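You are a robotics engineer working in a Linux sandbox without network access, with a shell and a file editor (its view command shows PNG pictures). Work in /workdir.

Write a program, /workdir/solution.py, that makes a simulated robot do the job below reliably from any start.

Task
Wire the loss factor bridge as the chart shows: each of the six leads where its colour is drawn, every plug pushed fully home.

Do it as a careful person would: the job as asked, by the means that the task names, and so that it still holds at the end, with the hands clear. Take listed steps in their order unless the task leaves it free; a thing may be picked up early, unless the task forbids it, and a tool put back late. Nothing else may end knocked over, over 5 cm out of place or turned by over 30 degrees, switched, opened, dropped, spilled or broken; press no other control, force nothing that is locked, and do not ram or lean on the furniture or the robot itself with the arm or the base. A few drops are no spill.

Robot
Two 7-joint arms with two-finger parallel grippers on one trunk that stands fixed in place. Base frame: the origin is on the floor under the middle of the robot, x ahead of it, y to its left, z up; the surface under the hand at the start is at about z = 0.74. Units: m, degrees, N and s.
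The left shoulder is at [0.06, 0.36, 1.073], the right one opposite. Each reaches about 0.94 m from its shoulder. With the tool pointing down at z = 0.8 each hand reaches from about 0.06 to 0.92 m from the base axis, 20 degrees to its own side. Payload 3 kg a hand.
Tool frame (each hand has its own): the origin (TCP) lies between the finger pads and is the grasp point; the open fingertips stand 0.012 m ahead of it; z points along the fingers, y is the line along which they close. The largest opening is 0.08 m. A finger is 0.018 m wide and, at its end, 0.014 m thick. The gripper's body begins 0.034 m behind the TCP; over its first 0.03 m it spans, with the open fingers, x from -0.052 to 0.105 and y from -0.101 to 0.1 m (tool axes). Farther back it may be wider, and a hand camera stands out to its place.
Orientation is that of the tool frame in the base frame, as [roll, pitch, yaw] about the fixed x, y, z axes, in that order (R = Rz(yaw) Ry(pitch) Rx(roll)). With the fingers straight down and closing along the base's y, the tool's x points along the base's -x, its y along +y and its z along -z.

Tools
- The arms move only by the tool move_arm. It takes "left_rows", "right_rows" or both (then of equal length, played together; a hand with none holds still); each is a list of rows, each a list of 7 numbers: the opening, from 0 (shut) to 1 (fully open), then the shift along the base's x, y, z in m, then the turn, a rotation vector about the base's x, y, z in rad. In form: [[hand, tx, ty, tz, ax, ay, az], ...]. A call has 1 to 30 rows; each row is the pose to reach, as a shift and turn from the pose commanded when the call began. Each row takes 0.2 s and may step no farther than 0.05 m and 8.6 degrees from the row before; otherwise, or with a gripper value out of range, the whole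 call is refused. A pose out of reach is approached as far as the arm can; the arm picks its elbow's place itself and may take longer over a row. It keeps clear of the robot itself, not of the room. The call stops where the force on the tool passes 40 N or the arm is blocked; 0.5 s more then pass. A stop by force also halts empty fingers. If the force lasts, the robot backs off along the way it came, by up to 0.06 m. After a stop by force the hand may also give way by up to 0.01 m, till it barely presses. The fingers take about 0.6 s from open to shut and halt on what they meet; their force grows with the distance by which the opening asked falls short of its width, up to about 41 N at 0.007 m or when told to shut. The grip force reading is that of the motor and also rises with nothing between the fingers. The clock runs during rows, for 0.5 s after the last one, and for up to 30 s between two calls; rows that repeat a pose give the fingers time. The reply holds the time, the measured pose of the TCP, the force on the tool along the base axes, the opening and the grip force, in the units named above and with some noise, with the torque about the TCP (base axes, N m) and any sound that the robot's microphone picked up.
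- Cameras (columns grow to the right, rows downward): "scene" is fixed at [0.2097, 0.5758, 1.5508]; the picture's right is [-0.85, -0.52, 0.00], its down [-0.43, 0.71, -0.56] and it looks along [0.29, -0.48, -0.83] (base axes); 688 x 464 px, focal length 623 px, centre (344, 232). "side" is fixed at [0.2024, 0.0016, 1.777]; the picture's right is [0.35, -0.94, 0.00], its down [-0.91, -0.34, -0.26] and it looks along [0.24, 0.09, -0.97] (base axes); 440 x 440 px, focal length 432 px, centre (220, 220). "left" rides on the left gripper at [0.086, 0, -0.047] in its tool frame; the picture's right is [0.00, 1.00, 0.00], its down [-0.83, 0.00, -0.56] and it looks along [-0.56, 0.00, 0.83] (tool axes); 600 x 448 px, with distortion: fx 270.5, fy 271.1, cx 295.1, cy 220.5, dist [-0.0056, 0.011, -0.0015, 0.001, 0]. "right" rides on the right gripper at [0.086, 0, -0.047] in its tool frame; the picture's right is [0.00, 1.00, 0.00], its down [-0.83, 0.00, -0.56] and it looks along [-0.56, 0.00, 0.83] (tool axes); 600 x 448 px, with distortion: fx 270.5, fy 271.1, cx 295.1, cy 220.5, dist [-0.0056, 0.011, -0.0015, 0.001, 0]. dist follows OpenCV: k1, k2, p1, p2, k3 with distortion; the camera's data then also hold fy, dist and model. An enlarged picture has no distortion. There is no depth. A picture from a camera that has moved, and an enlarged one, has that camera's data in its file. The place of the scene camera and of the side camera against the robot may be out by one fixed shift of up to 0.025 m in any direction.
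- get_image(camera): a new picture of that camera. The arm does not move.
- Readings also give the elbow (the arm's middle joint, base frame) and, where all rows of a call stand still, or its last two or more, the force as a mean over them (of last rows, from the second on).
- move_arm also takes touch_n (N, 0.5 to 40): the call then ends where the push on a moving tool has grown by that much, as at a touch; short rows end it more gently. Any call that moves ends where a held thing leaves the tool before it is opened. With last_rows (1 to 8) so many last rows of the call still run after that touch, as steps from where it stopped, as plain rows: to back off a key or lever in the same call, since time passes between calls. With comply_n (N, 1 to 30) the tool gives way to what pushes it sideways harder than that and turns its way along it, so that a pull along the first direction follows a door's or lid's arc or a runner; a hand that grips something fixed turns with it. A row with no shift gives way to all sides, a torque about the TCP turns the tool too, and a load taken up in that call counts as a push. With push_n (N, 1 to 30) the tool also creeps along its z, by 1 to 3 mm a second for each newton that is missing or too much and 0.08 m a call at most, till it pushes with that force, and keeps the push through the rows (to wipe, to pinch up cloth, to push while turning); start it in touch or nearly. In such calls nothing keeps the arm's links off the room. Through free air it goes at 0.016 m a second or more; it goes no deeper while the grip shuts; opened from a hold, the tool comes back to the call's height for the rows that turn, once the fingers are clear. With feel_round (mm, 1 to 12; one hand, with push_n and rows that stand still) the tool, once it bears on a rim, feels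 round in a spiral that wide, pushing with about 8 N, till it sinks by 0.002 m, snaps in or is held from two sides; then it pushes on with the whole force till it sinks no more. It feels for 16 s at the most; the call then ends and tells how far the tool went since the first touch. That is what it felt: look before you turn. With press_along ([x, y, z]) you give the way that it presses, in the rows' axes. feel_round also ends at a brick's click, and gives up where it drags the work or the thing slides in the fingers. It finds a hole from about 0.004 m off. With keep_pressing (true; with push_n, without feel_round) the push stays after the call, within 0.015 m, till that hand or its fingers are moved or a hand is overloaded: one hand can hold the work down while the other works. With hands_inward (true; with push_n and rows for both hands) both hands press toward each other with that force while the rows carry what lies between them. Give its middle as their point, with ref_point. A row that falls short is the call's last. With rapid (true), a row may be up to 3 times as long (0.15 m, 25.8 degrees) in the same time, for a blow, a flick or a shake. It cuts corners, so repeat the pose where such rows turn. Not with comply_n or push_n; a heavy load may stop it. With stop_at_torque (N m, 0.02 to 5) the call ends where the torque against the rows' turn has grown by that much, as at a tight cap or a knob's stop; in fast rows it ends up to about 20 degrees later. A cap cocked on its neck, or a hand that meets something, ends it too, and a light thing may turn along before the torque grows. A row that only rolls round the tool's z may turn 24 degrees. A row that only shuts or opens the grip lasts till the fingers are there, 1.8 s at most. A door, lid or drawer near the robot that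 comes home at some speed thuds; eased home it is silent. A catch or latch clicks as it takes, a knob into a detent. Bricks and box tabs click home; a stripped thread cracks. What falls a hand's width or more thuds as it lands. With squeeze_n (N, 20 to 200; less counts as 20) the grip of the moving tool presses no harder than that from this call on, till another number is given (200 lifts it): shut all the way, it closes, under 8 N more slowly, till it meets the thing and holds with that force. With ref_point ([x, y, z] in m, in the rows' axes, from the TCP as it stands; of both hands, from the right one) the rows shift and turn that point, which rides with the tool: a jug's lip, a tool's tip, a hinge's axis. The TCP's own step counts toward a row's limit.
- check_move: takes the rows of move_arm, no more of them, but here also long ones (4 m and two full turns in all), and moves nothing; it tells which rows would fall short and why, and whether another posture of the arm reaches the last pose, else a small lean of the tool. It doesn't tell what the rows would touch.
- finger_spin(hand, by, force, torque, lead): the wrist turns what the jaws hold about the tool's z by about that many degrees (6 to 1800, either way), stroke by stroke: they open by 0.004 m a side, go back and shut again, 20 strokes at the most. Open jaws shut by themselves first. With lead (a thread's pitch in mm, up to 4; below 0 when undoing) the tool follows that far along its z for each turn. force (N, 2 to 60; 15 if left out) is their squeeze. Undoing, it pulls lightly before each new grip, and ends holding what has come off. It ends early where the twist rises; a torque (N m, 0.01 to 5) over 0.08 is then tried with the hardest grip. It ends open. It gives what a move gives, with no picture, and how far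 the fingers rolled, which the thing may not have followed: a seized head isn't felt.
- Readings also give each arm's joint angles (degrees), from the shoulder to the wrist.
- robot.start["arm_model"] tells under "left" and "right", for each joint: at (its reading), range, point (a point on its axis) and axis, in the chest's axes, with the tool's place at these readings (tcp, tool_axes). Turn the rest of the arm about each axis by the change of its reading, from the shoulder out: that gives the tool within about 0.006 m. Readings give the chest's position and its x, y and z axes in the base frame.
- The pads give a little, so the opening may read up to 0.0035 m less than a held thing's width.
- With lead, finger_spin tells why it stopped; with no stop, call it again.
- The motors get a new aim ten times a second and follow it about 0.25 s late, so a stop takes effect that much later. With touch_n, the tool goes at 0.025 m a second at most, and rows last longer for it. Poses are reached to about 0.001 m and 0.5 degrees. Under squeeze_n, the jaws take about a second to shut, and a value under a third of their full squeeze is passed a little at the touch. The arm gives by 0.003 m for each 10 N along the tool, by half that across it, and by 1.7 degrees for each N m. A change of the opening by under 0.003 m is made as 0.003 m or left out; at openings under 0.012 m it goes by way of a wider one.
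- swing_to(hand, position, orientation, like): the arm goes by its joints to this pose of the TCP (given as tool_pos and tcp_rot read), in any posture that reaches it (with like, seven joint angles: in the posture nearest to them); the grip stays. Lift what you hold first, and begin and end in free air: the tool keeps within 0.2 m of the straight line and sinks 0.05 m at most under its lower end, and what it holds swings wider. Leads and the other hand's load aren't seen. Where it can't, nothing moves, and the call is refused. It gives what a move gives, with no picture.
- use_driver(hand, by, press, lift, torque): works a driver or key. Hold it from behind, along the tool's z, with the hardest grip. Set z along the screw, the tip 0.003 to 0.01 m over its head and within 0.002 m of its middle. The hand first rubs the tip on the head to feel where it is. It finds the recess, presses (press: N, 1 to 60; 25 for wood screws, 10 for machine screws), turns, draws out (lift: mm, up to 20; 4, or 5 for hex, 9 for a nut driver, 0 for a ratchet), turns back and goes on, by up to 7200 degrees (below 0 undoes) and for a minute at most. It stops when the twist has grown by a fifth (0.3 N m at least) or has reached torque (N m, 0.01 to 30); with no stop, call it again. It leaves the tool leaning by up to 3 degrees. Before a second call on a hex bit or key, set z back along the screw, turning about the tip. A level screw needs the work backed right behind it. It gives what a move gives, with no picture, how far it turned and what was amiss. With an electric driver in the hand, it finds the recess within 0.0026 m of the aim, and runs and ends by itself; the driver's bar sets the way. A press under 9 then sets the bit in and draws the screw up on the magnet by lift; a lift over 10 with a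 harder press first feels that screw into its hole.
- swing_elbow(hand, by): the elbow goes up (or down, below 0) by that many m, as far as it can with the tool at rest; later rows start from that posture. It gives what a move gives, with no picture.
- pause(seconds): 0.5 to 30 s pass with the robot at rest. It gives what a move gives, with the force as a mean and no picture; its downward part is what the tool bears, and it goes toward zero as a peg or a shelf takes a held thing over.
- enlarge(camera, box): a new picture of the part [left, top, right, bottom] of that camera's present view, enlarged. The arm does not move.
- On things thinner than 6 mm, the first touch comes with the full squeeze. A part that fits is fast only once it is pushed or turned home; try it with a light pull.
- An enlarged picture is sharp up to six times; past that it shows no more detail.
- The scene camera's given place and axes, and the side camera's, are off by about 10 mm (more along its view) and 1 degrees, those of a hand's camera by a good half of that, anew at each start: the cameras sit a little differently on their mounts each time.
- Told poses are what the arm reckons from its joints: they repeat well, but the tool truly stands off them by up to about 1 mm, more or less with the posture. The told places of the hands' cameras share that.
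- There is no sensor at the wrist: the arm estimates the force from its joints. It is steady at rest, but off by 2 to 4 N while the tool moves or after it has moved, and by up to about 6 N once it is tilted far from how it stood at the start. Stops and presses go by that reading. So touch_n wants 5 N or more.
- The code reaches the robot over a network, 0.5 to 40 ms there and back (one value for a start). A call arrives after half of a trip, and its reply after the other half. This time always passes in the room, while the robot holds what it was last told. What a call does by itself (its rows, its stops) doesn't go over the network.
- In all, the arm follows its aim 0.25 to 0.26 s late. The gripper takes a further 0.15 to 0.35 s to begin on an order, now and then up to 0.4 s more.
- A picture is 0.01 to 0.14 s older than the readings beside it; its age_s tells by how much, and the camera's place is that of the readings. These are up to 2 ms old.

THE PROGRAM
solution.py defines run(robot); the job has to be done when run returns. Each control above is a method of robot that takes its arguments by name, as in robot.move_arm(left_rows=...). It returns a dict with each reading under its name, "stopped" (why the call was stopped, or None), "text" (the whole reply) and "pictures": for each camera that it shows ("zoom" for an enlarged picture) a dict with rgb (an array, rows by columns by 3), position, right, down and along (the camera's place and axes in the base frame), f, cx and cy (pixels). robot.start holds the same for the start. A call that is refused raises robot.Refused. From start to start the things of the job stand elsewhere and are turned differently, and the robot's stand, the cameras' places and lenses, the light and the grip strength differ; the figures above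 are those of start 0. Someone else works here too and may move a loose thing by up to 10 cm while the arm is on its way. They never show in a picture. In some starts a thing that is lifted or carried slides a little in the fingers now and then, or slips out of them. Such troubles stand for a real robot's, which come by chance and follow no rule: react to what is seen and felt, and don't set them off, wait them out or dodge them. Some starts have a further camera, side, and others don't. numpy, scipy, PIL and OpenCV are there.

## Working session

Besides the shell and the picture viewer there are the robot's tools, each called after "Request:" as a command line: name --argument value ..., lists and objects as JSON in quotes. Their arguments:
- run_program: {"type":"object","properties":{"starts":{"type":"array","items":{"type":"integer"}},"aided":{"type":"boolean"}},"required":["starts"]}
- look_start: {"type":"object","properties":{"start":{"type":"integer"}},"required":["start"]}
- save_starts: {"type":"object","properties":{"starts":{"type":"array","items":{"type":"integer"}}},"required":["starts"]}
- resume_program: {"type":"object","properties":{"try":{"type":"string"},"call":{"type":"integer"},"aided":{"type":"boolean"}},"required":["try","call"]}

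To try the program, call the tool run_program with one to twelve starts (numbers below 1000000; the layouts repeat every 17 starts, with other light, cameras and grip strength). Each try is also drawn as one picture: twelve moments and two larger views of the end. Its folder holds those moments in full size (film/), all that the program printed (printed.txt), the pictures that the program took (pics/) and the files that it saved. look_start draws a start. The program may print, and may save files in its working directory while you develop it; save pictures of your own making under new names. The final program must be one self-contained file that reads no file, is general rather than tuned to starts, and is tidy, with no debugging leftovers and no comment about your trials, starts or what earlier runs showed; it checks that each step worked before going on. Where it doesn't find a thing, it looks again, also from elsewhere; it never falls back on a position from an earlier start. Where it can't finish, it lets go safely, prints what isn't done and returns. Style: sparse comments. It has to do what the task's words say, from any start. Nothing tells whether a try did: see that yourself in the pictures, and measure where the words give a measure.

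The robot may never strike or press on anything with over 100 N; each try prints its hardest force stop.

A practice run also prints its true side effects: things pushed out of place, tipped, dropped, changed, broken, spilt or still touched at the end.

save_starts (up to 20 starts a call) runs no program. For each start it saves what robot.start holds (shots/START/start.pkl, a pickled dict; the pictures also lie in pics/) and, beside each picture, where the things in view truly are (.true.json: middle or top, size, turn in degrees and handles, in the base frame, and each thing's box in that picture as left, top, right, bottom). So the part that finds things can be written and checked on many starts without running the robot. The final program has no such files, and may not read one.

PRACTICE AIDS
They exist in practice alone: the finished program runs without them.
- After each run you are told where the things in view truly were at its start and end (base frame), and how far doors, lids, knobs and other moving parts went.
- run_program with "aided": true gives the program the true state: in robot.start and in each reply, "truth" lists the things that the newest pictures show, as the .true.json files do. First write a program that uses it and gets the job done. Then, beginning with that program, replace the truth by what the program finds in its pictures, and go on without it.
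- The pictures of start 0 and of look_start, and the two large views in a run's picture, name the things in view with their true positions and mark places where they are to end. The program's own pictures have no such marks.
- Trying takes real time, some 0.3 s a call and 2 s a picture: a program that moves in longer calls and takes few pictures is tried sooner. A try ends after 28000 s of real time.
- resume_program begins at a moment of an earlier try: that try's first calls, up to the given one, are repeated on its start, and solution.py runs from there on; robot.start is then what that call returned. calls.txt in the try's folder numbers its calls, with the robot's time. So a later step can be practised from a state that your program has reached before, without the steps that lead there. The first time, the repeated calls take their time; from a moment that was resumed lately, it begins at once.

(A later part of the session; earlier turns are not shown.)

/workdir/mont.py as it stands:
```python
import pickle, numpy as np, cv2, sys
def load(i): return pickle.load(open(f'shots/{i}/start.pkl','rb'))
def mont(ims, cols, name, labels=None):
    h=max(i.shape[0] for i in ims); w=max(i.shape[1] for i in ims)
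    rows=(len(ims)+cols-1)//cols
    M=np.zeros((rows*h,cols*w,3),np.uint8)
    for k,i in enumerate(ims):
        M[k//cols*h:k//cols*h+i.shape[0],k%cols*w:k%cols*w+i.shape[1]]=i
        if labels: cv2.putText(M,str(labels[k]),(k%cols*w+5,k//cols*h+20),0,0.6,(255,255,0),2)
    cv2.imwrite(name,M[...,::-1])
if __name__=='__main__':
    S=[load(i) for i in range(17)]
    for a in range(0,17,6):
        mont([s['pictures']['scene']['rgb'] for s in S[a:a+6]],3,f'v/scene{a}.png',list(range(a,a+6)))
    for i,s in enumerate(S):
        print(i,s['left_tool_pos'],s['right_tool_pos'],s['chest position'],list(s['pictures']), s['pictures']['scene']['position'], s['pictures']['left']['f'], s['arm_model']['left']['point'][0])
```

```bash
cd /workdir; cat > base.py <<'E'
import numpy as np, cv2, time, pickle
from scipy.spatial.transform import Rotation as Rot

def R_of(rpy): return Rot.from_euler('xyz', rpy, degrees=True).as_matrix()
def rpy_of(R): return Rot.from_matrix(R).as_euler('xyz', degrees=True).tolist()
def down(yaw=0., tilt=0.):
    return Rot.from_euler('z', yaw, degrees=True).as_matrix() @ Rot.from_euler('y', -tilt, degrees=True).as_matrix() @ np.diag([-1., 1., -1.])

class Arm:
    def __init__(s, robot, name):
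        s.r, s.n = robot, name
        s.last = robot.start
        s.p = np.array(robot.start[name+'_tool_pos']); s.R = R_of(robot.start[name+'_tcp_rot'])
        s.g = robot.start[name+'_finger_gap']/0.08
        s.g = min(1., s.g)
    def read(s):
        return np.array(s.last[s.n+'_tool_pos']), R_of(s.last[s.n+'_tcp_rot'])
    def go(s, p=None, R=None, g=None, step=0.04, astep=8., hold=0, **kw):
        p = s.p if p is None else np.array(p, float); R = s.R if R is None else R; g = s.g if g is None else g
        while True:
            d = p-s.p; w = Rot.from_matrix(R@s.R.T).as_rotvec()
            n = max(1, int(np.ceil(max(np.linalg.norm(d)/step, np.degrees(np.linalg.norm(w))/astep))))
            m = min(n, 30-hold)
            rows = [[g, *(d*k/n), *(w*k/n)] for k in range(1, m+1)]
            if m == n: rows += [rows[-1]]*hold
            s.last = s.r.move_arm(**{s.n+'_rows': [[float(x) for x in r] for r in rows]}, **kw)
            s.g = g
            if s.last['stopped']:
                s.p, s.R = s.read(); print('stopped', s.last['stopped']); break
            s.p = s.p+d*m/n; s.R = Rot.from_rotvec(w*m/n).as_matrix()@s.R
            if m == n: break
        return s.last
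E
cat base.py > solution.py; cat >> solution.py <<'E'
def run(robot):
    L, R = Arm(robot,'left'), Arm(robot,'right')
    t=time.time()
    r=L.go([0.45,0.40,1.1], down())
    print(r['text'], list(r['pictures']), time.time()-t)
    r=R.go([0.50,0.0,0.98], down(0,25))
    print(r['text'], list(r['pictures']), time.time()-t)
    r=robot.get_image(camera='right'); print(r['text'], time.time()-t)
    r=robot.enlarge(camera='right', box=[150,200,450,448]); print(r['text'], time.time()-t)
    print({k:v for k,v in r['pictures']['zoom'].items() if k!='rgb'}, r['pictures']['zoom']['rgb'].shape)
    r=R.go([0.55,0.0,0.86], down(0,25))
    r=robot.get_image(camera='right'); print(r['text'], time.time()-t)
    r=robot.enlarge(camera='right', box=[250,170,350,270]); print(r['text'], time.time()-t)
    print({k:v for k,v in r['pictures']['zoom'].items() if k!='rgb'}, r['pictures']['zoom']['rgb'].shape)
    r=robot.enlarge(camera='right', box=[200,120,400,320]); print(r['text'], time.time()-t)
    r=robot.enlarge(camera='side', box=[200,0,440,140]); print(r['text'], time.time()-t)
    r=robot.enlarge(camera='scene', box=[100,0,400,300]); print(r['text'], time.time()-t)
    r=robot.pause(seconds=5); print(r['text'], time.time()-t)
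E
```

```text
(no output)
```

Request:
run_program --starts '[0]'

```text
start 0: the program ran to its end; ended at 11 s after 11 calls; force stops 0; side effects: none; picture: runs/002_start0/film.png
truly, at the start (base frame, m): yellow test lead middle [0.393, 0.399, 0.743]; yellow test plug middle [0.536, 0.4, 0.748], turned -103.0 degrees; yellow test plug middle [0.521, 0.336, 0.748], turned -103.0 degrees; red test lead middle [0.433, 0.141, 0.743]; red test plug middle [0.549, 0.226, 0.748], turned -67.0 degrees; red test plug middle [0.575, 0.165, 0.748], turned -67.0 degrees; black test lead middle [0.371, 0.09, 0.744]; black test plug middle [0.512, 0.118, 0.748], turned -92.0 degrees; black test plug middle [0.51, 0.052, 0.748], turned -92.0 degrees; green test lead middle [0.371, -0.104, 0.743]; green test plug middle [0.498, -0.037, 0.748], turned -76.0 degrees; green test plug middle [0.514, -0.101, 0.748], turned -76.0 degrees; red test lead middle [0.407, -0.256, 0.743]; red test plug middle [0.523, -0.173, 0.748], turned -68.0 degrees; red test plug middle [0.548, -0.234, 0.748], turned -68.0 degrees; blue test lead middle [0.477, -0.404, 0.743]
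truly, at the end (base frame, m): yellow test lead middle [0.393, 0.399, 0.743]; yellow test plug middle [0.536, 0.4, 0.748], turned -103.0 degrees; yellow test plug middle [0.521, 0.336, 0.748], turned -103.0 degrees; red test lead middle [0.433, 0.141, 0.743]; red test plug middle [0.549, 0.226, 0.748], turned -67.0 degrees; red test plug middle [0.575, 0.165, 0.748], turned -67.0 degrees; black test lead middle [0.371, 0.09, 0.744]; black test plug middle [0.512, 0.118, 0.748], turned -92.0 degrees; black test plug middle [0.51, 0.052, 0.748], turned -92.0 degrees; green test lead middle [0.371, -0.104, 0.743]; green test plug middle [0.498, -0.037, 0.748], turned -76.0 degrees; green test plug middle [0.514, -0.101, 0.748], turned -76.0 degrees; red test lead middle [0.407, -0.256, 0.743]; red test plug middle [0.523, -0.173, 0.748], turned -68.0 degrees; red test plug middle [0.548, -0.234, 0.748], turned -68.0 degrees; blue test lead middle [0.477, -0.404, 0.743]
 -0.0001, 1.0]] [] 1.2864913940429688
time_s: 4.3
left_tool_pos: [0.4501, 0.4, 1.0999]
left_tcp_rot: [180.0, 0.0, 180.0]
left_wrist_force: [2.2, 0.7, -1.1]
left_torque: [-0.13, 0.3, -0.14]
left_finger_gap: 0.08
left_grasp_force: 0.1
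left_joint angles: [0.5, -28.9, -5.7, 143.1, -3.0, 65.8, -3.2]
left_elbow: [-0.0212, 0.3689, 1.3889]
right_tool_pos: [0.5001, -0.0011, 0.9805]
right_tcp_rot: [180.0, 24.7, 180.0]
right_wrist_force: [-0.5, 2.4, -2.7]
right_torque: [-0.15, -0.07, -0.28]
right_finger_gap: 0.08
right_grasp_force: 0.0
right_joint angles: [19.6, 4.7, 20.8, 132.7, -38.0, 28.8, 71.4]
right_elbow: [0.147, -0.2979, 1.382]
right joints allow a turn about the tool's z of: [40.0, -280.0]
chest position: [-0.0, 0.0, 1.073]
chest axes: [[1.0, 0.0, 0.0], [0.0, 1.0, 0.0], [0.0, 0.0, 1.0]] [] 3.0146751403808594
taken 4.4955127239227295
1.80 times; it has an f, cx and cy of its own 5.5253496170043945
{'position': array([ 0.4017, -0.0012,  0.9878]), 'right': array([-6.0e-04,  1.0e+00,  1.8e-03]), 'down': array([ 0.5163, -0.0012,  0.8564]), 'along': array([ 0.8564,  0.0015, -0.5163]), 'f': 487.3, 'cx': 291.6, 'cy': 36.8, 'age_s': 0.018} (447, 600, 3)
taken 7.549615859985352
4.47 times; it has an f, cx and cy of its own 8.464746236801147
{'position': array([ 4.513e-01, -4.000e-04,  8.675e-01]), 'right': array([-8.e-04,  1.e+00,  9.e-04]), 'down': array([ 5.157e-01, -4.000e-04,  8.567e-01]), 'along': array([ 0.8567,  0.0012, -0.5157]), 'f': 1210.1, 'cx': 278.0, 'cy': 225.3, 'age_s': 0.047} (447, 600, 3)
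2.24 times; it has an f, cx and cy of its own 9.175488710403442
1.83 times; it has an f, cx and cy of its own 9.916709423065186
1.55 times; it has an f, cx and cy of its own 10.87367296218872
time_s: 11.3
left_tool_pos: [0.45, 0.3998, 1.0997]
left_tcp_rot: [180.0, 0.0, 180.0]
left_wrist_force: [2.6, 1.4, -2.7]
left_mean force: [2.65, 1.42, -2.73]
left_torque: [-0.22, 0.28, -0.11]
left_finger_gap: 0.08
left_grasp_force: 0.0
left_joint angles: [0.5, -28.9, -5.7, 143.1, -3.0, 65.8, -3.2]
left_elbow: [-0.0212, 0.3689, 1.3889]
right_tool_pos: [0.5501, -0.0007, 0.8597]
right_tcp_rot: [180.0, 24.7, 180.0]
right_wrist_force: [-0.4, 0.6, -2.7]
right_mean force: [-0.41, 0.6, -2.73]
right_torque: [0.08, -0.08, -0.1]
right_finger_gap: 0.08
right_grasp_force: 0.1
right_joint angles: [23.2, 25.2, 11.8, 122.8, -59.6, 21.2, 87.3]
right_elbow: [0.2439, -0.2629, 1.325]
chest position: [-0.0, 0.0, 1.073]
chest axes: [[1.0, 0.0, 0.0], [0.0, 1.0, 0.0], [0.0, 0.0, 1.0]] 14.129446268081665
```

```bash
cd /workdir; ls -R runs | head -60; cat runs/002_start0/calls.txt; python3 -c "
from mont import *
import glob
fs=sorted(glob.glob('runs/002_start0/pics/*.png'))
fs=[f for f in fs if '000_' not in f]
mont([cv2.imread(f)[...,::-1] for f in fs],3,'v/a.png',[f.split('/')[-1] for f in fs])"
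```

```text
runs:
002_start0

runs/002_start0:
calls.txt
film
film.png
pics
printed.txt
solution.py

runs/002_start0/film:
00_0s.png
01_0s.png
02_6s.png
03_6s.png
04_6s.png
05_6s.png
06_11s.png
07_11s.png
08_11s.png
09_11s.png
10_11s.png
11_11s.png

runs/002_start0/pics:
000_left.json
000_left.png
000_right.json
000_right.png
000_scene.json
000_scene.png
000_side.json
000_side.png
003_right.json
003_right.png
004_zoom.json
004_zoom.png
007_right.json
007_right.png
008_zoom.json
008_zoom.png
009_zoom.json
009_zoom.png
010_zoom.json
010_zoom.png
011_zoom.json
011_zoom.png
1 1.8 s move_arm
2 4.3 s move_arm
3 4.3 s get_image
4 4.3 s enlarge
5 5.7 s move_arm
6 5.7 s get_image
7 5.7 s enlarge
8 5.7 s enlarge
9 5.8 s enlarge
10 5.8 s enlarge
11 11.3 s pause
```

View /workdir/v/a.png

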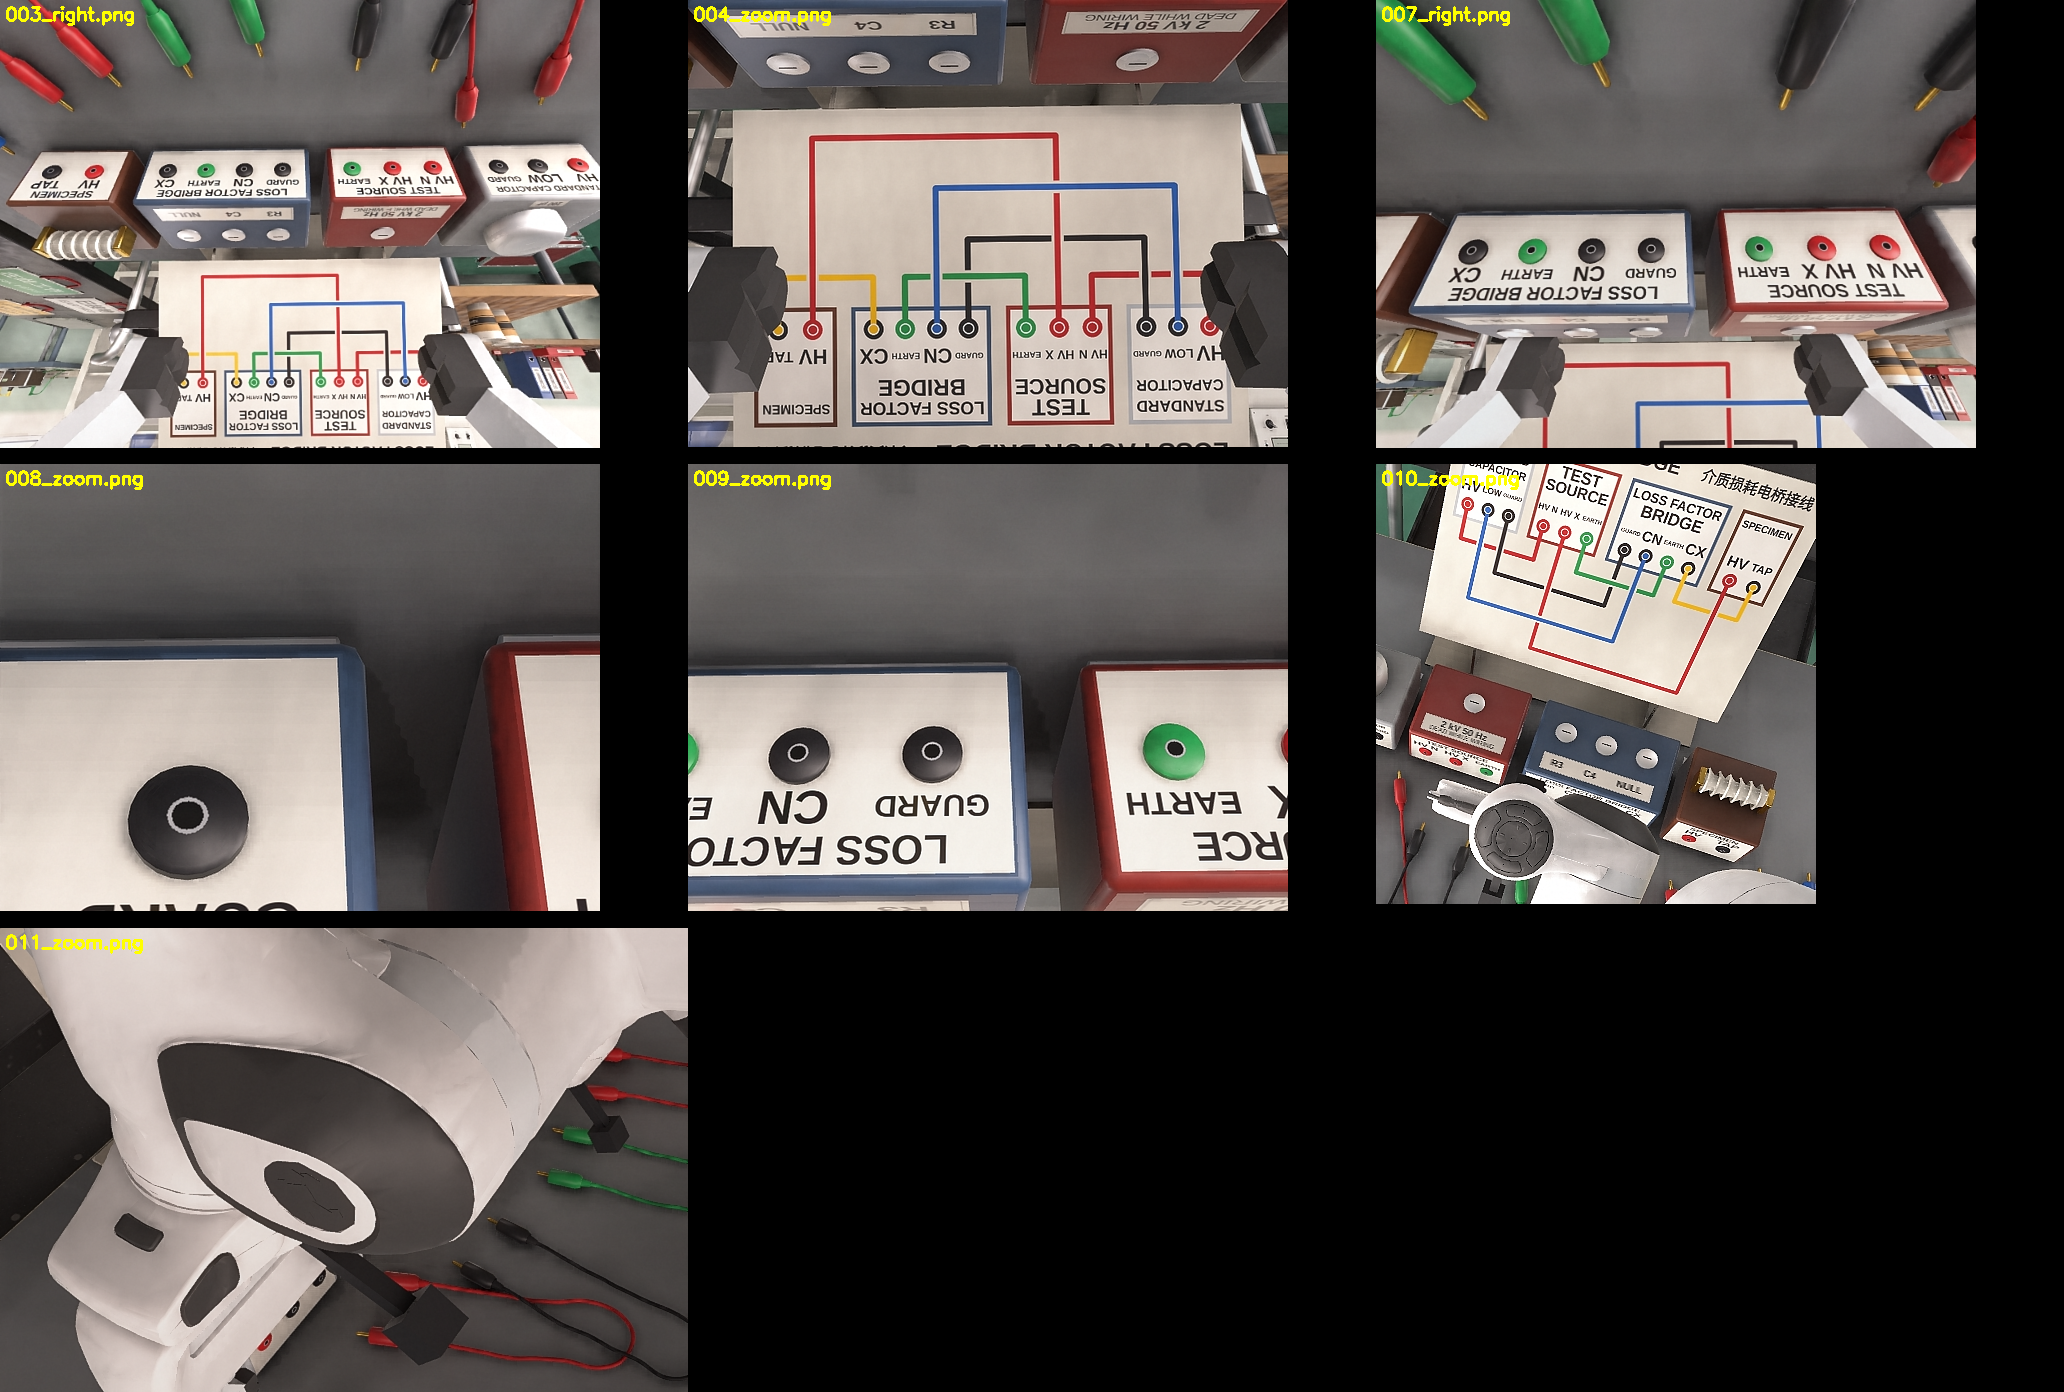

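View /workdir/runs/002_start0/film.png

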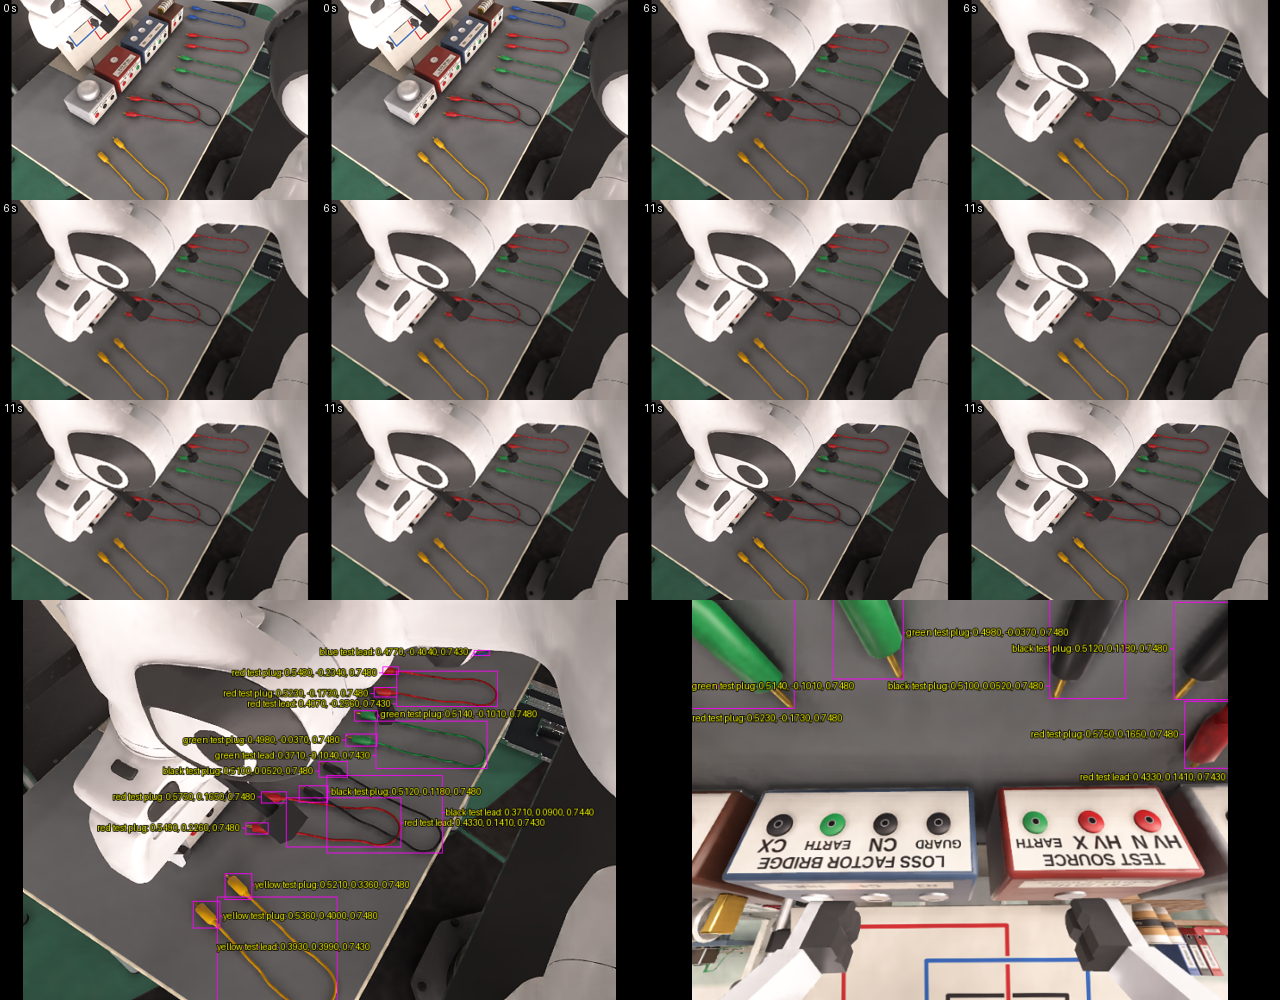

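```bash
cd /workdir; cat >> base.py <<'E'

def ori(yaw=0., tilt=40., roll=0.):
    t = np.radians(tilt)
    B = np.array([[np.cos(t), 0, np.sin(t)], [0, -1, 0], [np.sin(t), 0, -np.cos(t)]])
    return Rot.from_euler('z', yaw, degrees=True).as_matrix() @ Rot.from_euler('x', roll, degrees=True).as_matrix() @ B
def swing(a, p, R, like=None):
    kw = {} if like is None else dict(like=like)
    a.last = a.r.swing_to(hand=a.n, position=list(map(float, p)), orientation=rpy_of(R), **kw)
    a.p, a.R = np.array(p, float), R
    return a.last
def brief(a):
    r = a.last; n = a.n
    print(f"t={r['time_s']} {n} p={r[n+'_tool_pos']} r={r[n+'_tcp_rot']} F={r[n+'_wrist_force']} gap={r[n+'_finger_gap']} gf={r[n+'_grasp_force']} q={r[n+'_joint angles']} stop={r['stopped']}")
SHOTS = []
def shot(a, box=None, tag=''):
    r = a.r.get_image(camera=a.n) if box is None else a.r.enlarge(camera=a.n, box=box)
    pic = dict(r['pictures'][a.n if box is None else 'zoom'])
    pic['tool'] = a.read(); pic['tag'] = tag; pic['hand'] = a.n; pic['box'] = box; pic['keys'] = list(r)
    SHOTS.append(pic); pickle.dump(SHOTS, open('shots.pkl', 'wb'))
    return pic
E
cat base.py > solution.py; cat >> solution.py <<'E'
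def run(robot):
    L, R = Arm(robot,'left'), Arm(robot,'right')
    L.go([0.40,0.50,1.1], down())
    swing(R,[0.45,-0.1,1.0], ori(0,40)); brief(R); print(R.last['text'])
    shot(R)
    for p,o in [([0.45,0.0,0.92],ori(0,55)),([0.45,0.1,0.92],ori(-25,55)),([0.47,-0.15,0.92],ori(25,55)),([0.52,0.0,0.83],ori(0,55)),([0.52,0.0,0.92],ori(0,34)),([0.5,0.0,0.92],ori(0,45,20)),([0.5,0.0,0.92],ori(0,45,-20))]:
        R.go(p,o,hold=1); brief(R); shot(R)
    R.go([0.50,-0.10,0.95],ori(0,40),g=0.2,hold=3); brief(R)
    # left camera looks along -y
    Rl = down(-90,45)
    swing(L,[0.45,0.22,1.02],Rl); brief(L)
    shot(L); shot(L,[150,80,450,304])
    R.go(R=ori(0,0),hold=1); brief(R)
    shot(L); shot(L,[150,80,450,304])
    R.go(R=ori(-90,0),hold=1); brief(R)
    shot(L); shot(L,[150,80,450,304])
    print(SHOTS[0]['keys'])
E
cat > showshots.py <<'E'
import sys,pickle
from mont import *
S=pickle.load(open(sys.argv[1]+'/shots.pkl','rb'))
idx=list(range(len(S))) if len(sys.argv)<3 else eval(sys.argv[2])
cols=int(sys.argv[3]) if len(sys.argv)>3 else 3
mont([S[i]['rgb'] for i in idx],cols,'v/a.png',[f"{i} {S[i]['tag']}" for i in idx])
E
```

```text
(no output)
```

Request:
run_program --starts '[0]'

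```text
start 0: the program ran to its end; ended at 28 s after 27 calls; force stops 0; side effects: none; picture: runs/003_start0/film.png
truly, at the start (base frame, m): yellow test lead middle [0.393, 0.399, 0.743]; yellow test plug middle [0.536, 0.4, 0.748], turned -103.0 degrees; yellow test plug middle [0.521, 0.336, 0.748], turned -103.0 degrees; red test lead middle [0.433, 0.141, 0.743]; red test plug middle [0.549, 0.226, 0.748], turned -67.0 degrees; red test plug middle [0.575, 0.165, 0.748], turned -67.0 degrees; black test lead middle [0.371, 0.09, 0.744]; black test plug middle [0.512, 0.118, 0.748], turned -92.0 degrees; black test plug middle [0.51, 0.052, 0.748], turned -92.0 degrees; green test lead middle [0.371, -0.104, 0.743]; green test plug middle [0.498, -0.037, 0.748], turned -76.0 degrees; green test plug middle [0.514, -0.101, 0.748], turned -76.0 degrees; red test lead middle [0.407, -0.256, 0.743]; red test plug middle [0.523, -0.173, 0.748], turned -68.0 degrees; red test plug middle [0.548, -0.234, 0.748], turned -68.0 degrees; blue test lead middle [0.477, -0.404, 0.743]
truly, at the end (base frame, m): yellow test lead middle [0.393, 0.399, 0.743]; yellow test plug middle [0.536, 0.4, 0.748], turned -103.0 degrees; yellow test plug middle [0.521, 0.336, 0.748], turned -103.0 degrees; red test lead middle [0.433, 0.141, 0.743]; red test plug middle [0.549, 0.226, 0.748], turned -67.0 degrees; red test plug middle [0.575, 0.165, 0.748], turned -67.0 degrees; black test lead middle [0.371, 0.09, 0.744]; black test plug middle [0.512, 0.118, 0.748], turned -92.0 degrees; black test plug middle [0.51, 0.052, 0.748], turned -92.0 degrees; green test lead middle [0.371, -0.104, 0.743]; green test plug middle [0.498, -0.037, 0.748],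 turned -76.0 degrees; green test plug middle [0.514, -0.101, 0.748], turned -76.0 degrees; red test lead middle [0.407, -0.256, 0.743]; red test plug middle [0.523, -0.173, 0.748], turned -68.0 degrees; red test plug middle [0.548, -0.234, 0.748], turned -68.0 degrees; blue test lead middle [0.477, -0.404, 0.743]
1, -81.7] stop=None
time_s: 5.2
left_tool_pos: [0.4005, 0.5003, 1.1]
left_tcp_rot: [180.0, 0.0, 180.0]
left_wrist_force: [3.3, -0.4, -0.7]
left_torque: [-0.02, 0.37, -0.15]
left_finger_gap: 0.08
left_grasp_force: 0.1
left_joint angles: [-6.6, -34.5, -14.0, 146.5, -8.5, 67.5, -14.9]
left_elbow: [-0.0551, 0.3669, 1.379]
right_tool_pos: [0.4504, -0.0994, 0.9997]
right_tcp_rot: [179.8, -40.0, 0.0]
right_wrist_force: [-1.1, 1.0, -1.2]
right_torque: [0.1, -0.1, -0.18]
right_finger_gap: 0.08
right_grasp_force: 0.0
right_joint angles: [30.4, -14.3, 2.7, 152.7, -72.6, 21.1, -81.7]
right_elbow: [0.06, -0.3561, 1.4]
chest position: [-0.0, 0.0, 1.073]
chest axes: [[1.0, 0.0, 0.0], [0.0, 1.0, 0.0], [0.0, 0.0, 1.0]]
t=6.7 right p=[0.4501, 0.0004, 0.9201] r=[-179.9, -54.9, 0.1] F=[0.3, 0.9, -0.7] gap=0.08 gf=0.0 q=[35.4, 8.0, 14.3, 140.0, -103.7, 41.3, -39.9] stop=None
t=8.3 right p=[0.4497, 0.1001, 0.9202] r=[179.7, -54.9, -24.9] F=[-0.5, -0.2, -0.9] gap=0.08 gf=0.0 q=[46.4, 25.7, 17.8, 114.5, -72.5, 68.3, -45.4] stop=None
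t=11.9 right p=[0.4696, -0.1507, 0.9199] r=[-179.8, -55.2, 24.9] F=[-1.7, 1.0, 1.4] gap=0.08 gf=0.1 q=[-75.8, 49.1, 87.4, 156.0, -152.0, 38.5, -70.9] stop=None
t=13.7 right p=[0.5199, 0.0, 0.83] r=[-179.8, -55.1, -0.2] F=[-1.3, 0.0, -1.8] gap=0.08 gf=0.0 q=[-23.4, 61.6, 67.9, 132.6, -136.4, 78.6, -55.6] stop=None
t=15.1 right p=[0.5202, 0.0002, 0.9205] r=[-179.7, -34.1, 0.0] F=[-0.9, 0.5, -0.7] gap=0.08 gf=0.0 q=[-34.9, 61.9, 84.7, 129.5, -106.6, 71.9, -78.0] stop=None
t=16.4 right p=[0.5002, -0.0002, 0.9201] r=[-152.8, -41.7, -18.8] F=[-1.1, 0.5, -0.6] gap=0.08 gf=0.0 q=[-42.4, 64.6, 83.7, 139.5, -130.8, 63.5, -54.8] stop=None
t=18.2 right p=[0.5002, 0.0002, 0.9203] r=[152.7, -41.7, 18.7] F=[-3.3, 0.9, -2.2] gap=0.08 gf=0.1 q=[-22.7, 52.3, 80.2, 129.4, -106.2, 87.3, -79.2] stop=None
t=19.9 right p=[0.5002, -0.0999, 0.95] r=[179.8, -40.1, 0.3] F=[-0.9, 1.6, -1.4] gap=0.0158 gf=0.1 q=[-58.1, 58.4, 94.5, 146.1, -111.2, 68.9, -78.5] stop=None
t=22.8 left p=[0.4499, 0.2196, 1.0198] r=[-179.7, 44.9, 90.2] F=[-1.0, 1.7, -1.1] gap=0.08 gf=0.0 q=[70.7, -44.6, -66.2, 155.7, 7.0, 37.6, -86.0] stop=None
t=24.6 right p=[0.5001, -0.0997, 0.9502] r=[-179.9, -0.1, 0.2] F=[-1.5, 1.2, -0.4] gap=0.0158 gf=0.1 q=[-51.5, 67.7, 94.1, 127.8, -69.9, 79.5, -105.0] stop=None
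t=27.8 right p=[0.4994, -0.0998, 0.9497] r=[-179.9, -0.1, -89.9] F=[-0.1, -0.1, -2.0] gap=0.0158 gf=0.0 q=[-52.2, 55.2, 90.7, 128.8, -61.4, 69.6, -18.6] stop=None
['stopped', 'text', 'taken', 'pictures']
```

```bash
cd /workdir; python3 showshots.py runs/003_start0 "[0,1,4,5,8,9,10,11,13]"
```

```text
(no output)
```

View /workdir/v/a.png

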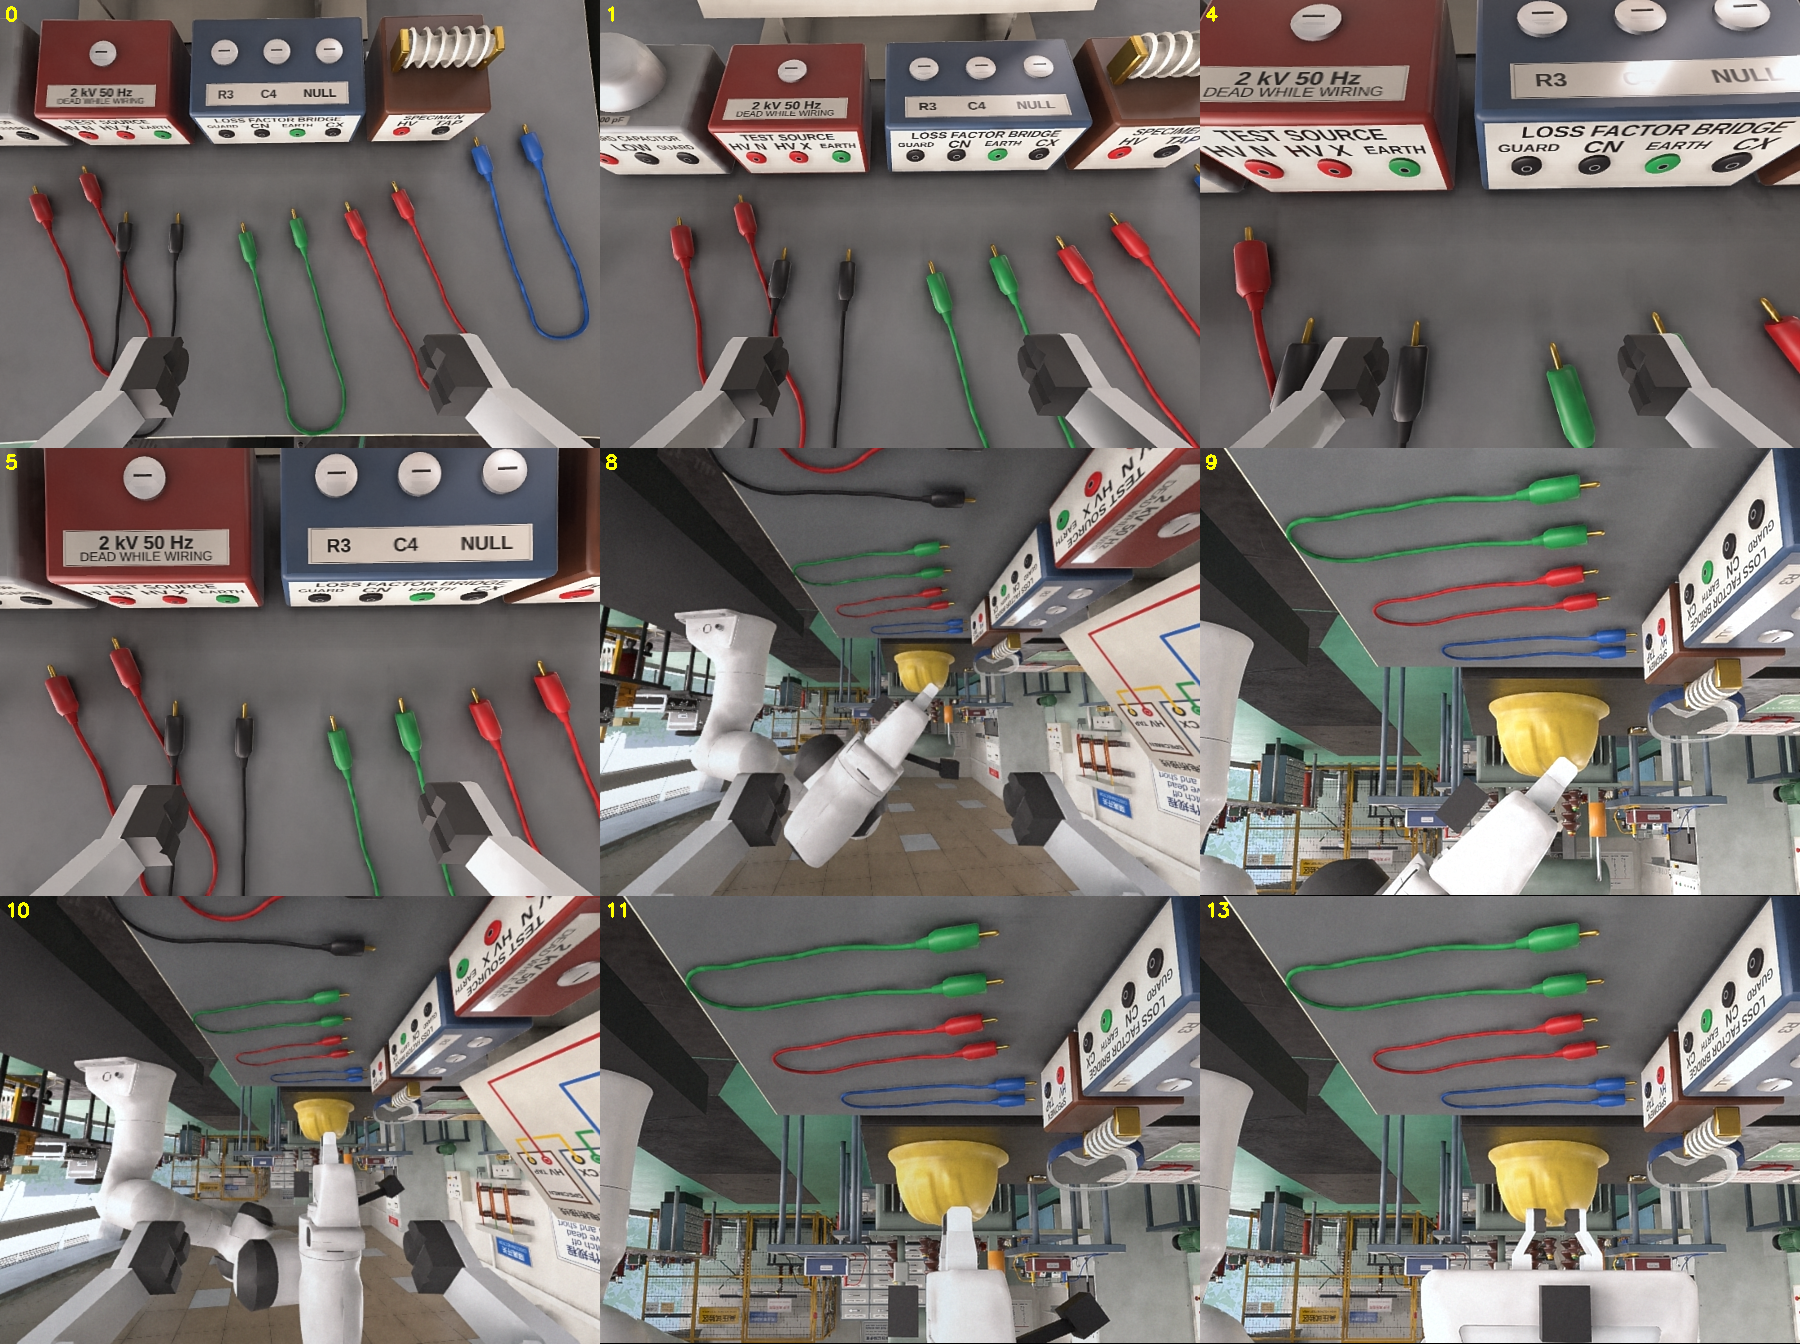

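```bash
cd /workdir; cat > geo.py <<'E'
import numpy as np, cv2, pickle
from scipy.spatial.transform import Rotation as Rot
def K(p): return np.array([[p['f'],0,p['cx']],[0,p.get('fy',p['f']),p['cy']],[0,0,1.]])
def Rc(p): return np.stack([p['right'],p['down'],p['along']],1)
def ray(p,uv):
    n=cv2.undistortPoints(np.array(uv,float).reshape(-1,1,2),K(p),np.array(p.get('dist',np.zeros(5)))).reshape(-1,2)
    return np.c_[n,np.ones(len(n))]@Rc(p).T
def onplane(p,uv,ax,val):
    d=ray(p,uv); return p['position']+d*((val-p['position'][ax])/d[:,ax])[:,None]
def proj(p,X):
    c=(np.array(X,float).reshape(-1,3)-p['position'])@Rc(p)
    return cv2.projectPoints(c,np.zeros(3),np.zeros(3),K(p),np.array(p.get('dist',np.zeros(5))))[0].reshape(-1,2)
def tri(obs):
    A=np.zeros((3,3));b=np.zeros(3)
    for p,uv in obs:
        d=ray(p,uv)[0]; d/=np.linalg.norm(d); M=np.eye(3)-np.outer(d,d); A+=M;b+=M@p['position']
    return np.linalg.solve(A,b)
E
python3 - <<'E'
from geo import *
np.set_printoptions(precision=4,suppress=True)
S=pickle.load(open('runs/003_start0/shots.pkl','rb'))
p=S[11]
print('tip',onplane(p,[(358,311)],1,-0.08))
print('dark box',onplane(p,[(288,390),(318,390),(288,440)],1,-0.085))
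print('hand',onplane(p,[(333,378),(400,378),(325,440),(405,440)],1,0.0))
print('cam',onplane(p,[(490,397),(520,425),(460,420),(495,446)],1,-0.088))
p=S[13]
print('front',onplane(p,[(340,390),(390,390),(340,445)],1,-0.048))
print('fingers',onplane(p,[(327,313),(346,313),(327,340),(313,365),(403,313),(416,365),(222,378),(497,378)],1,-0.09))
# sockets
a,b=S[1],S[4]
for u,v in [((756-600,157),(1263-1200,171)),((798-600,157),(1333-1200,170)),((841-600,157),(1404-1200,169)),((915-600,156),(1526-1200,167)),((956-600,156),(1593-1200,166)),((997-600,155),(1662-1200,165)),((1039-600,155),(1729-1200,164))]:
    print(tri([(a,u),(b,v)]))
print('blue top front left', tri([(S[1],(887-600,122)),(S[5],(283,573-448))]), tri([(S[1],(890-600,44)),(S[0],(196,20))]))
print('knob', tri([(S[1],(924-600,66)),(S[5],(335,473-448))]))
print('insul', tri([(S[1],(1133-600,40)),(S[0],(398,32))]))
for s in S[:8]:
    P,R=s['tool']; print((s['position']-P)@R, Rot.from_matrix(R.T@Rc(s)).as_rotvec(degrees=True))
E
python3 -c "
import pickle,cv2
S=pickle.load(open('runs/003_start0/shots.pkl','rb'))
import numpy as np
a=cv2.resize(S[11]['rgb'][290:,270:540],None,fx=3,fy=3,interpolation=cv2.INTER_CUBIC)
b=cv2.resize(S[13]['rgb'][290:,230:500],None,fx=3,fy=3,interpolation=cv2.INTER_CUBIC)
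cv2.imwrite('v/a.png',np.hstack([a,b])[...,::-1])"
```

```text
tip [[ 0.5003 -0.08    0.9384]]
dark box [[ 0.4493 -0.085   0.9955]
 [ 0.4709 -0.085   0.9954]
 [ 0.4494 -0.085   1.0303]]
hand [[0.4753 0.     0.9878]
 [0.5135 0.     0.9877]
 [0.4704 0.     1.0219]
 [0.5151 0.     1.0217]]
cam [[ 0.596  -0.088   0.9999]
 [ 0.6162 -0.088   1.0195]
 [ 0.5733 -0.088   1.0162]
 [ 0.5973 -0.088   1.0341]]
front [[ 0.4834 -0.048   0.9949]
 [ 0.5162 -0.048   0.9948]
 [ 0.483  -0.048   1.0296]]
fingers [[ 0.4782 -0.09    0.9387]
 [ 0.4925 -0.09    0.9386]
 [ 0.478  -0.09    0.9589]
 [ 0.4675 -0.09    0.9773]
 [ 0.5353 -0.09    0.9384]
 [ 0.5435 -0.09    0.977 ]
 [ 0.4006 -0.09    0.9871]
 [ 0.6026 -0.09    0.9862]]
[0.6175 0.1424 0.7843]
[0.6182 0.0998 0.784 ]
[0.6189 0.0562 0.7834]
[ 0.6266 -0.0204  0.7734]
[ 0.6245 -0.0631  0.7771]
[ 0.6214 -0.1034  0.7831]
[ 0.6247 -0.1492  0.7783]
blue top front left [0.6309 0.0089 0.8204] [0.7307 0.0068 0.8209]
knob [ 0.7002 -0.027   0.8197]
insul [ 0.6832 -0.1964  0.8583]
[ 0.0865  0.0001 -0.048 ] [-26.7519 -26.8426  87.1073]
[ 0.0865  0.0004 -0.048 ] [-26.7589 -26.8025  87.1482]
[ 0.0867 -0.     -0.0478] [-26.8426 -26.8906  87.114 ]
[ 0.0865  0.0001 -0.0476] [-26.7569 -26.801   87.1747]
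[ 0.0865  0.0001 -0.0479] [-26.867  -26.8648  87.1235]
[ 0.0865 -0.0001 -0.0478] [-26.725  -26.8565  87.1524]
[ 0.0866  0.0001 -0.0479] [-26.8396 -26.8555  87.1095]
[ 0.0865  0.0002 -0.0476] [-26.7775 -26.8289  87.0971]
```

View /workdir/v/a.png

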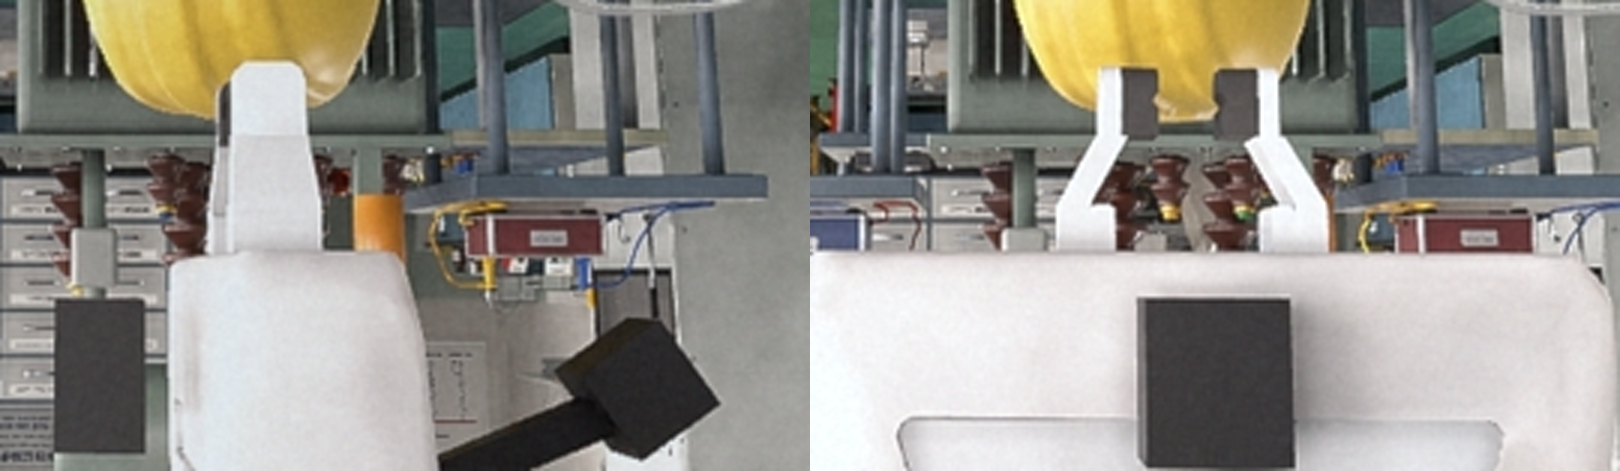

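```bash
cd /workdir; cat >> base.py <<'E'
def zoom_at(a, X, half, tag=''):
    P, R = a.read()
    c = P + R@np.array([0.0865,0,-0.0478]); A = R@np.array([[0,-0.829,-0.559],[1,0,0],[0,-0.559,0.829]])
    v = (np.array(X)-c)@A; u = v[:2]/v[2]*270.5+[295,220.5]
    b = [u[0]-half*4/3, u[1]-half, u[0]+half*4/3, u[1]+half]
    b = [int(max(0,b[0])), int(max(0,b[1])), int(min(600,b[2])), int(min(448,b[3]))]
    return shot(a, b, tag)
E
cat base.py > solution.py; cat >> solution.py <<'E'
def run(robot):
    L, R = Arm(robot,'left'), Arm(robot,'right')
    L.go([0.40,0.50,1.1], down())
    swing(R,[0.48,-0.05,0.95], ori(0,40)); brief(R)
    SK=[0.619,0.056,0.782]
    for p,o in [([0.48,0.0,0.88],ori(0,50)),([0.5,0.15,0.86],ori(-30,45)),([0.52,-0.08,0.86],ori(20,35)),([0.52,0.03,0.80],ori(0,35)),([0.48,0.08,0.86],ori(0,45,25)),([0.48,-0.02,0.86],ori(0,45,-25)),([0.45,0.02,0.82],ori(0,20))]:
        R.go(p,o,hold=1); brief(R); shot(R,tag='cal'); zoom_at(R,[0.62,0.02,0.78],90,'cal')
    a=np.radians(14); u=np.array([np.cos(a),np.sin(a),0]); c=np.array([0.498,-0.037,0.748])
    g=c-0.006*u+[0,0,0.009]
    R.go(g+[0,0,0.05],ori(14,35),g=0.4,hold=3); brief(R); shot(R,tag='pre'); zoom_at(R,c,60,'pre')
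    R.go(g,step=0.01,hold=1); brief(R); zoom_at(R,c,110,'down')
    R.go(g=0,hold=2); brief(R); zoom_at(R,c,110,'shut')
    R.go([0.53,0.056,0.80],ori(0,35),step=0.02,hold=2); brief(R);  shot(R,tag='held'); zoom_at(R,R.p+[0.006,0,-0.009],110,'held')
    swing(L,[0.50,0.24,0.86],down(-90,15)); brief(L)
    shot(L,tag='side')
    r=robot.enlarge(camera='left',box=[300,140,440,245]); p=dict(r['pictures']['zoom']); p['tag']='sidez'; SHOTS.append(p); shot(L)
E
```

```text
(no output)
```

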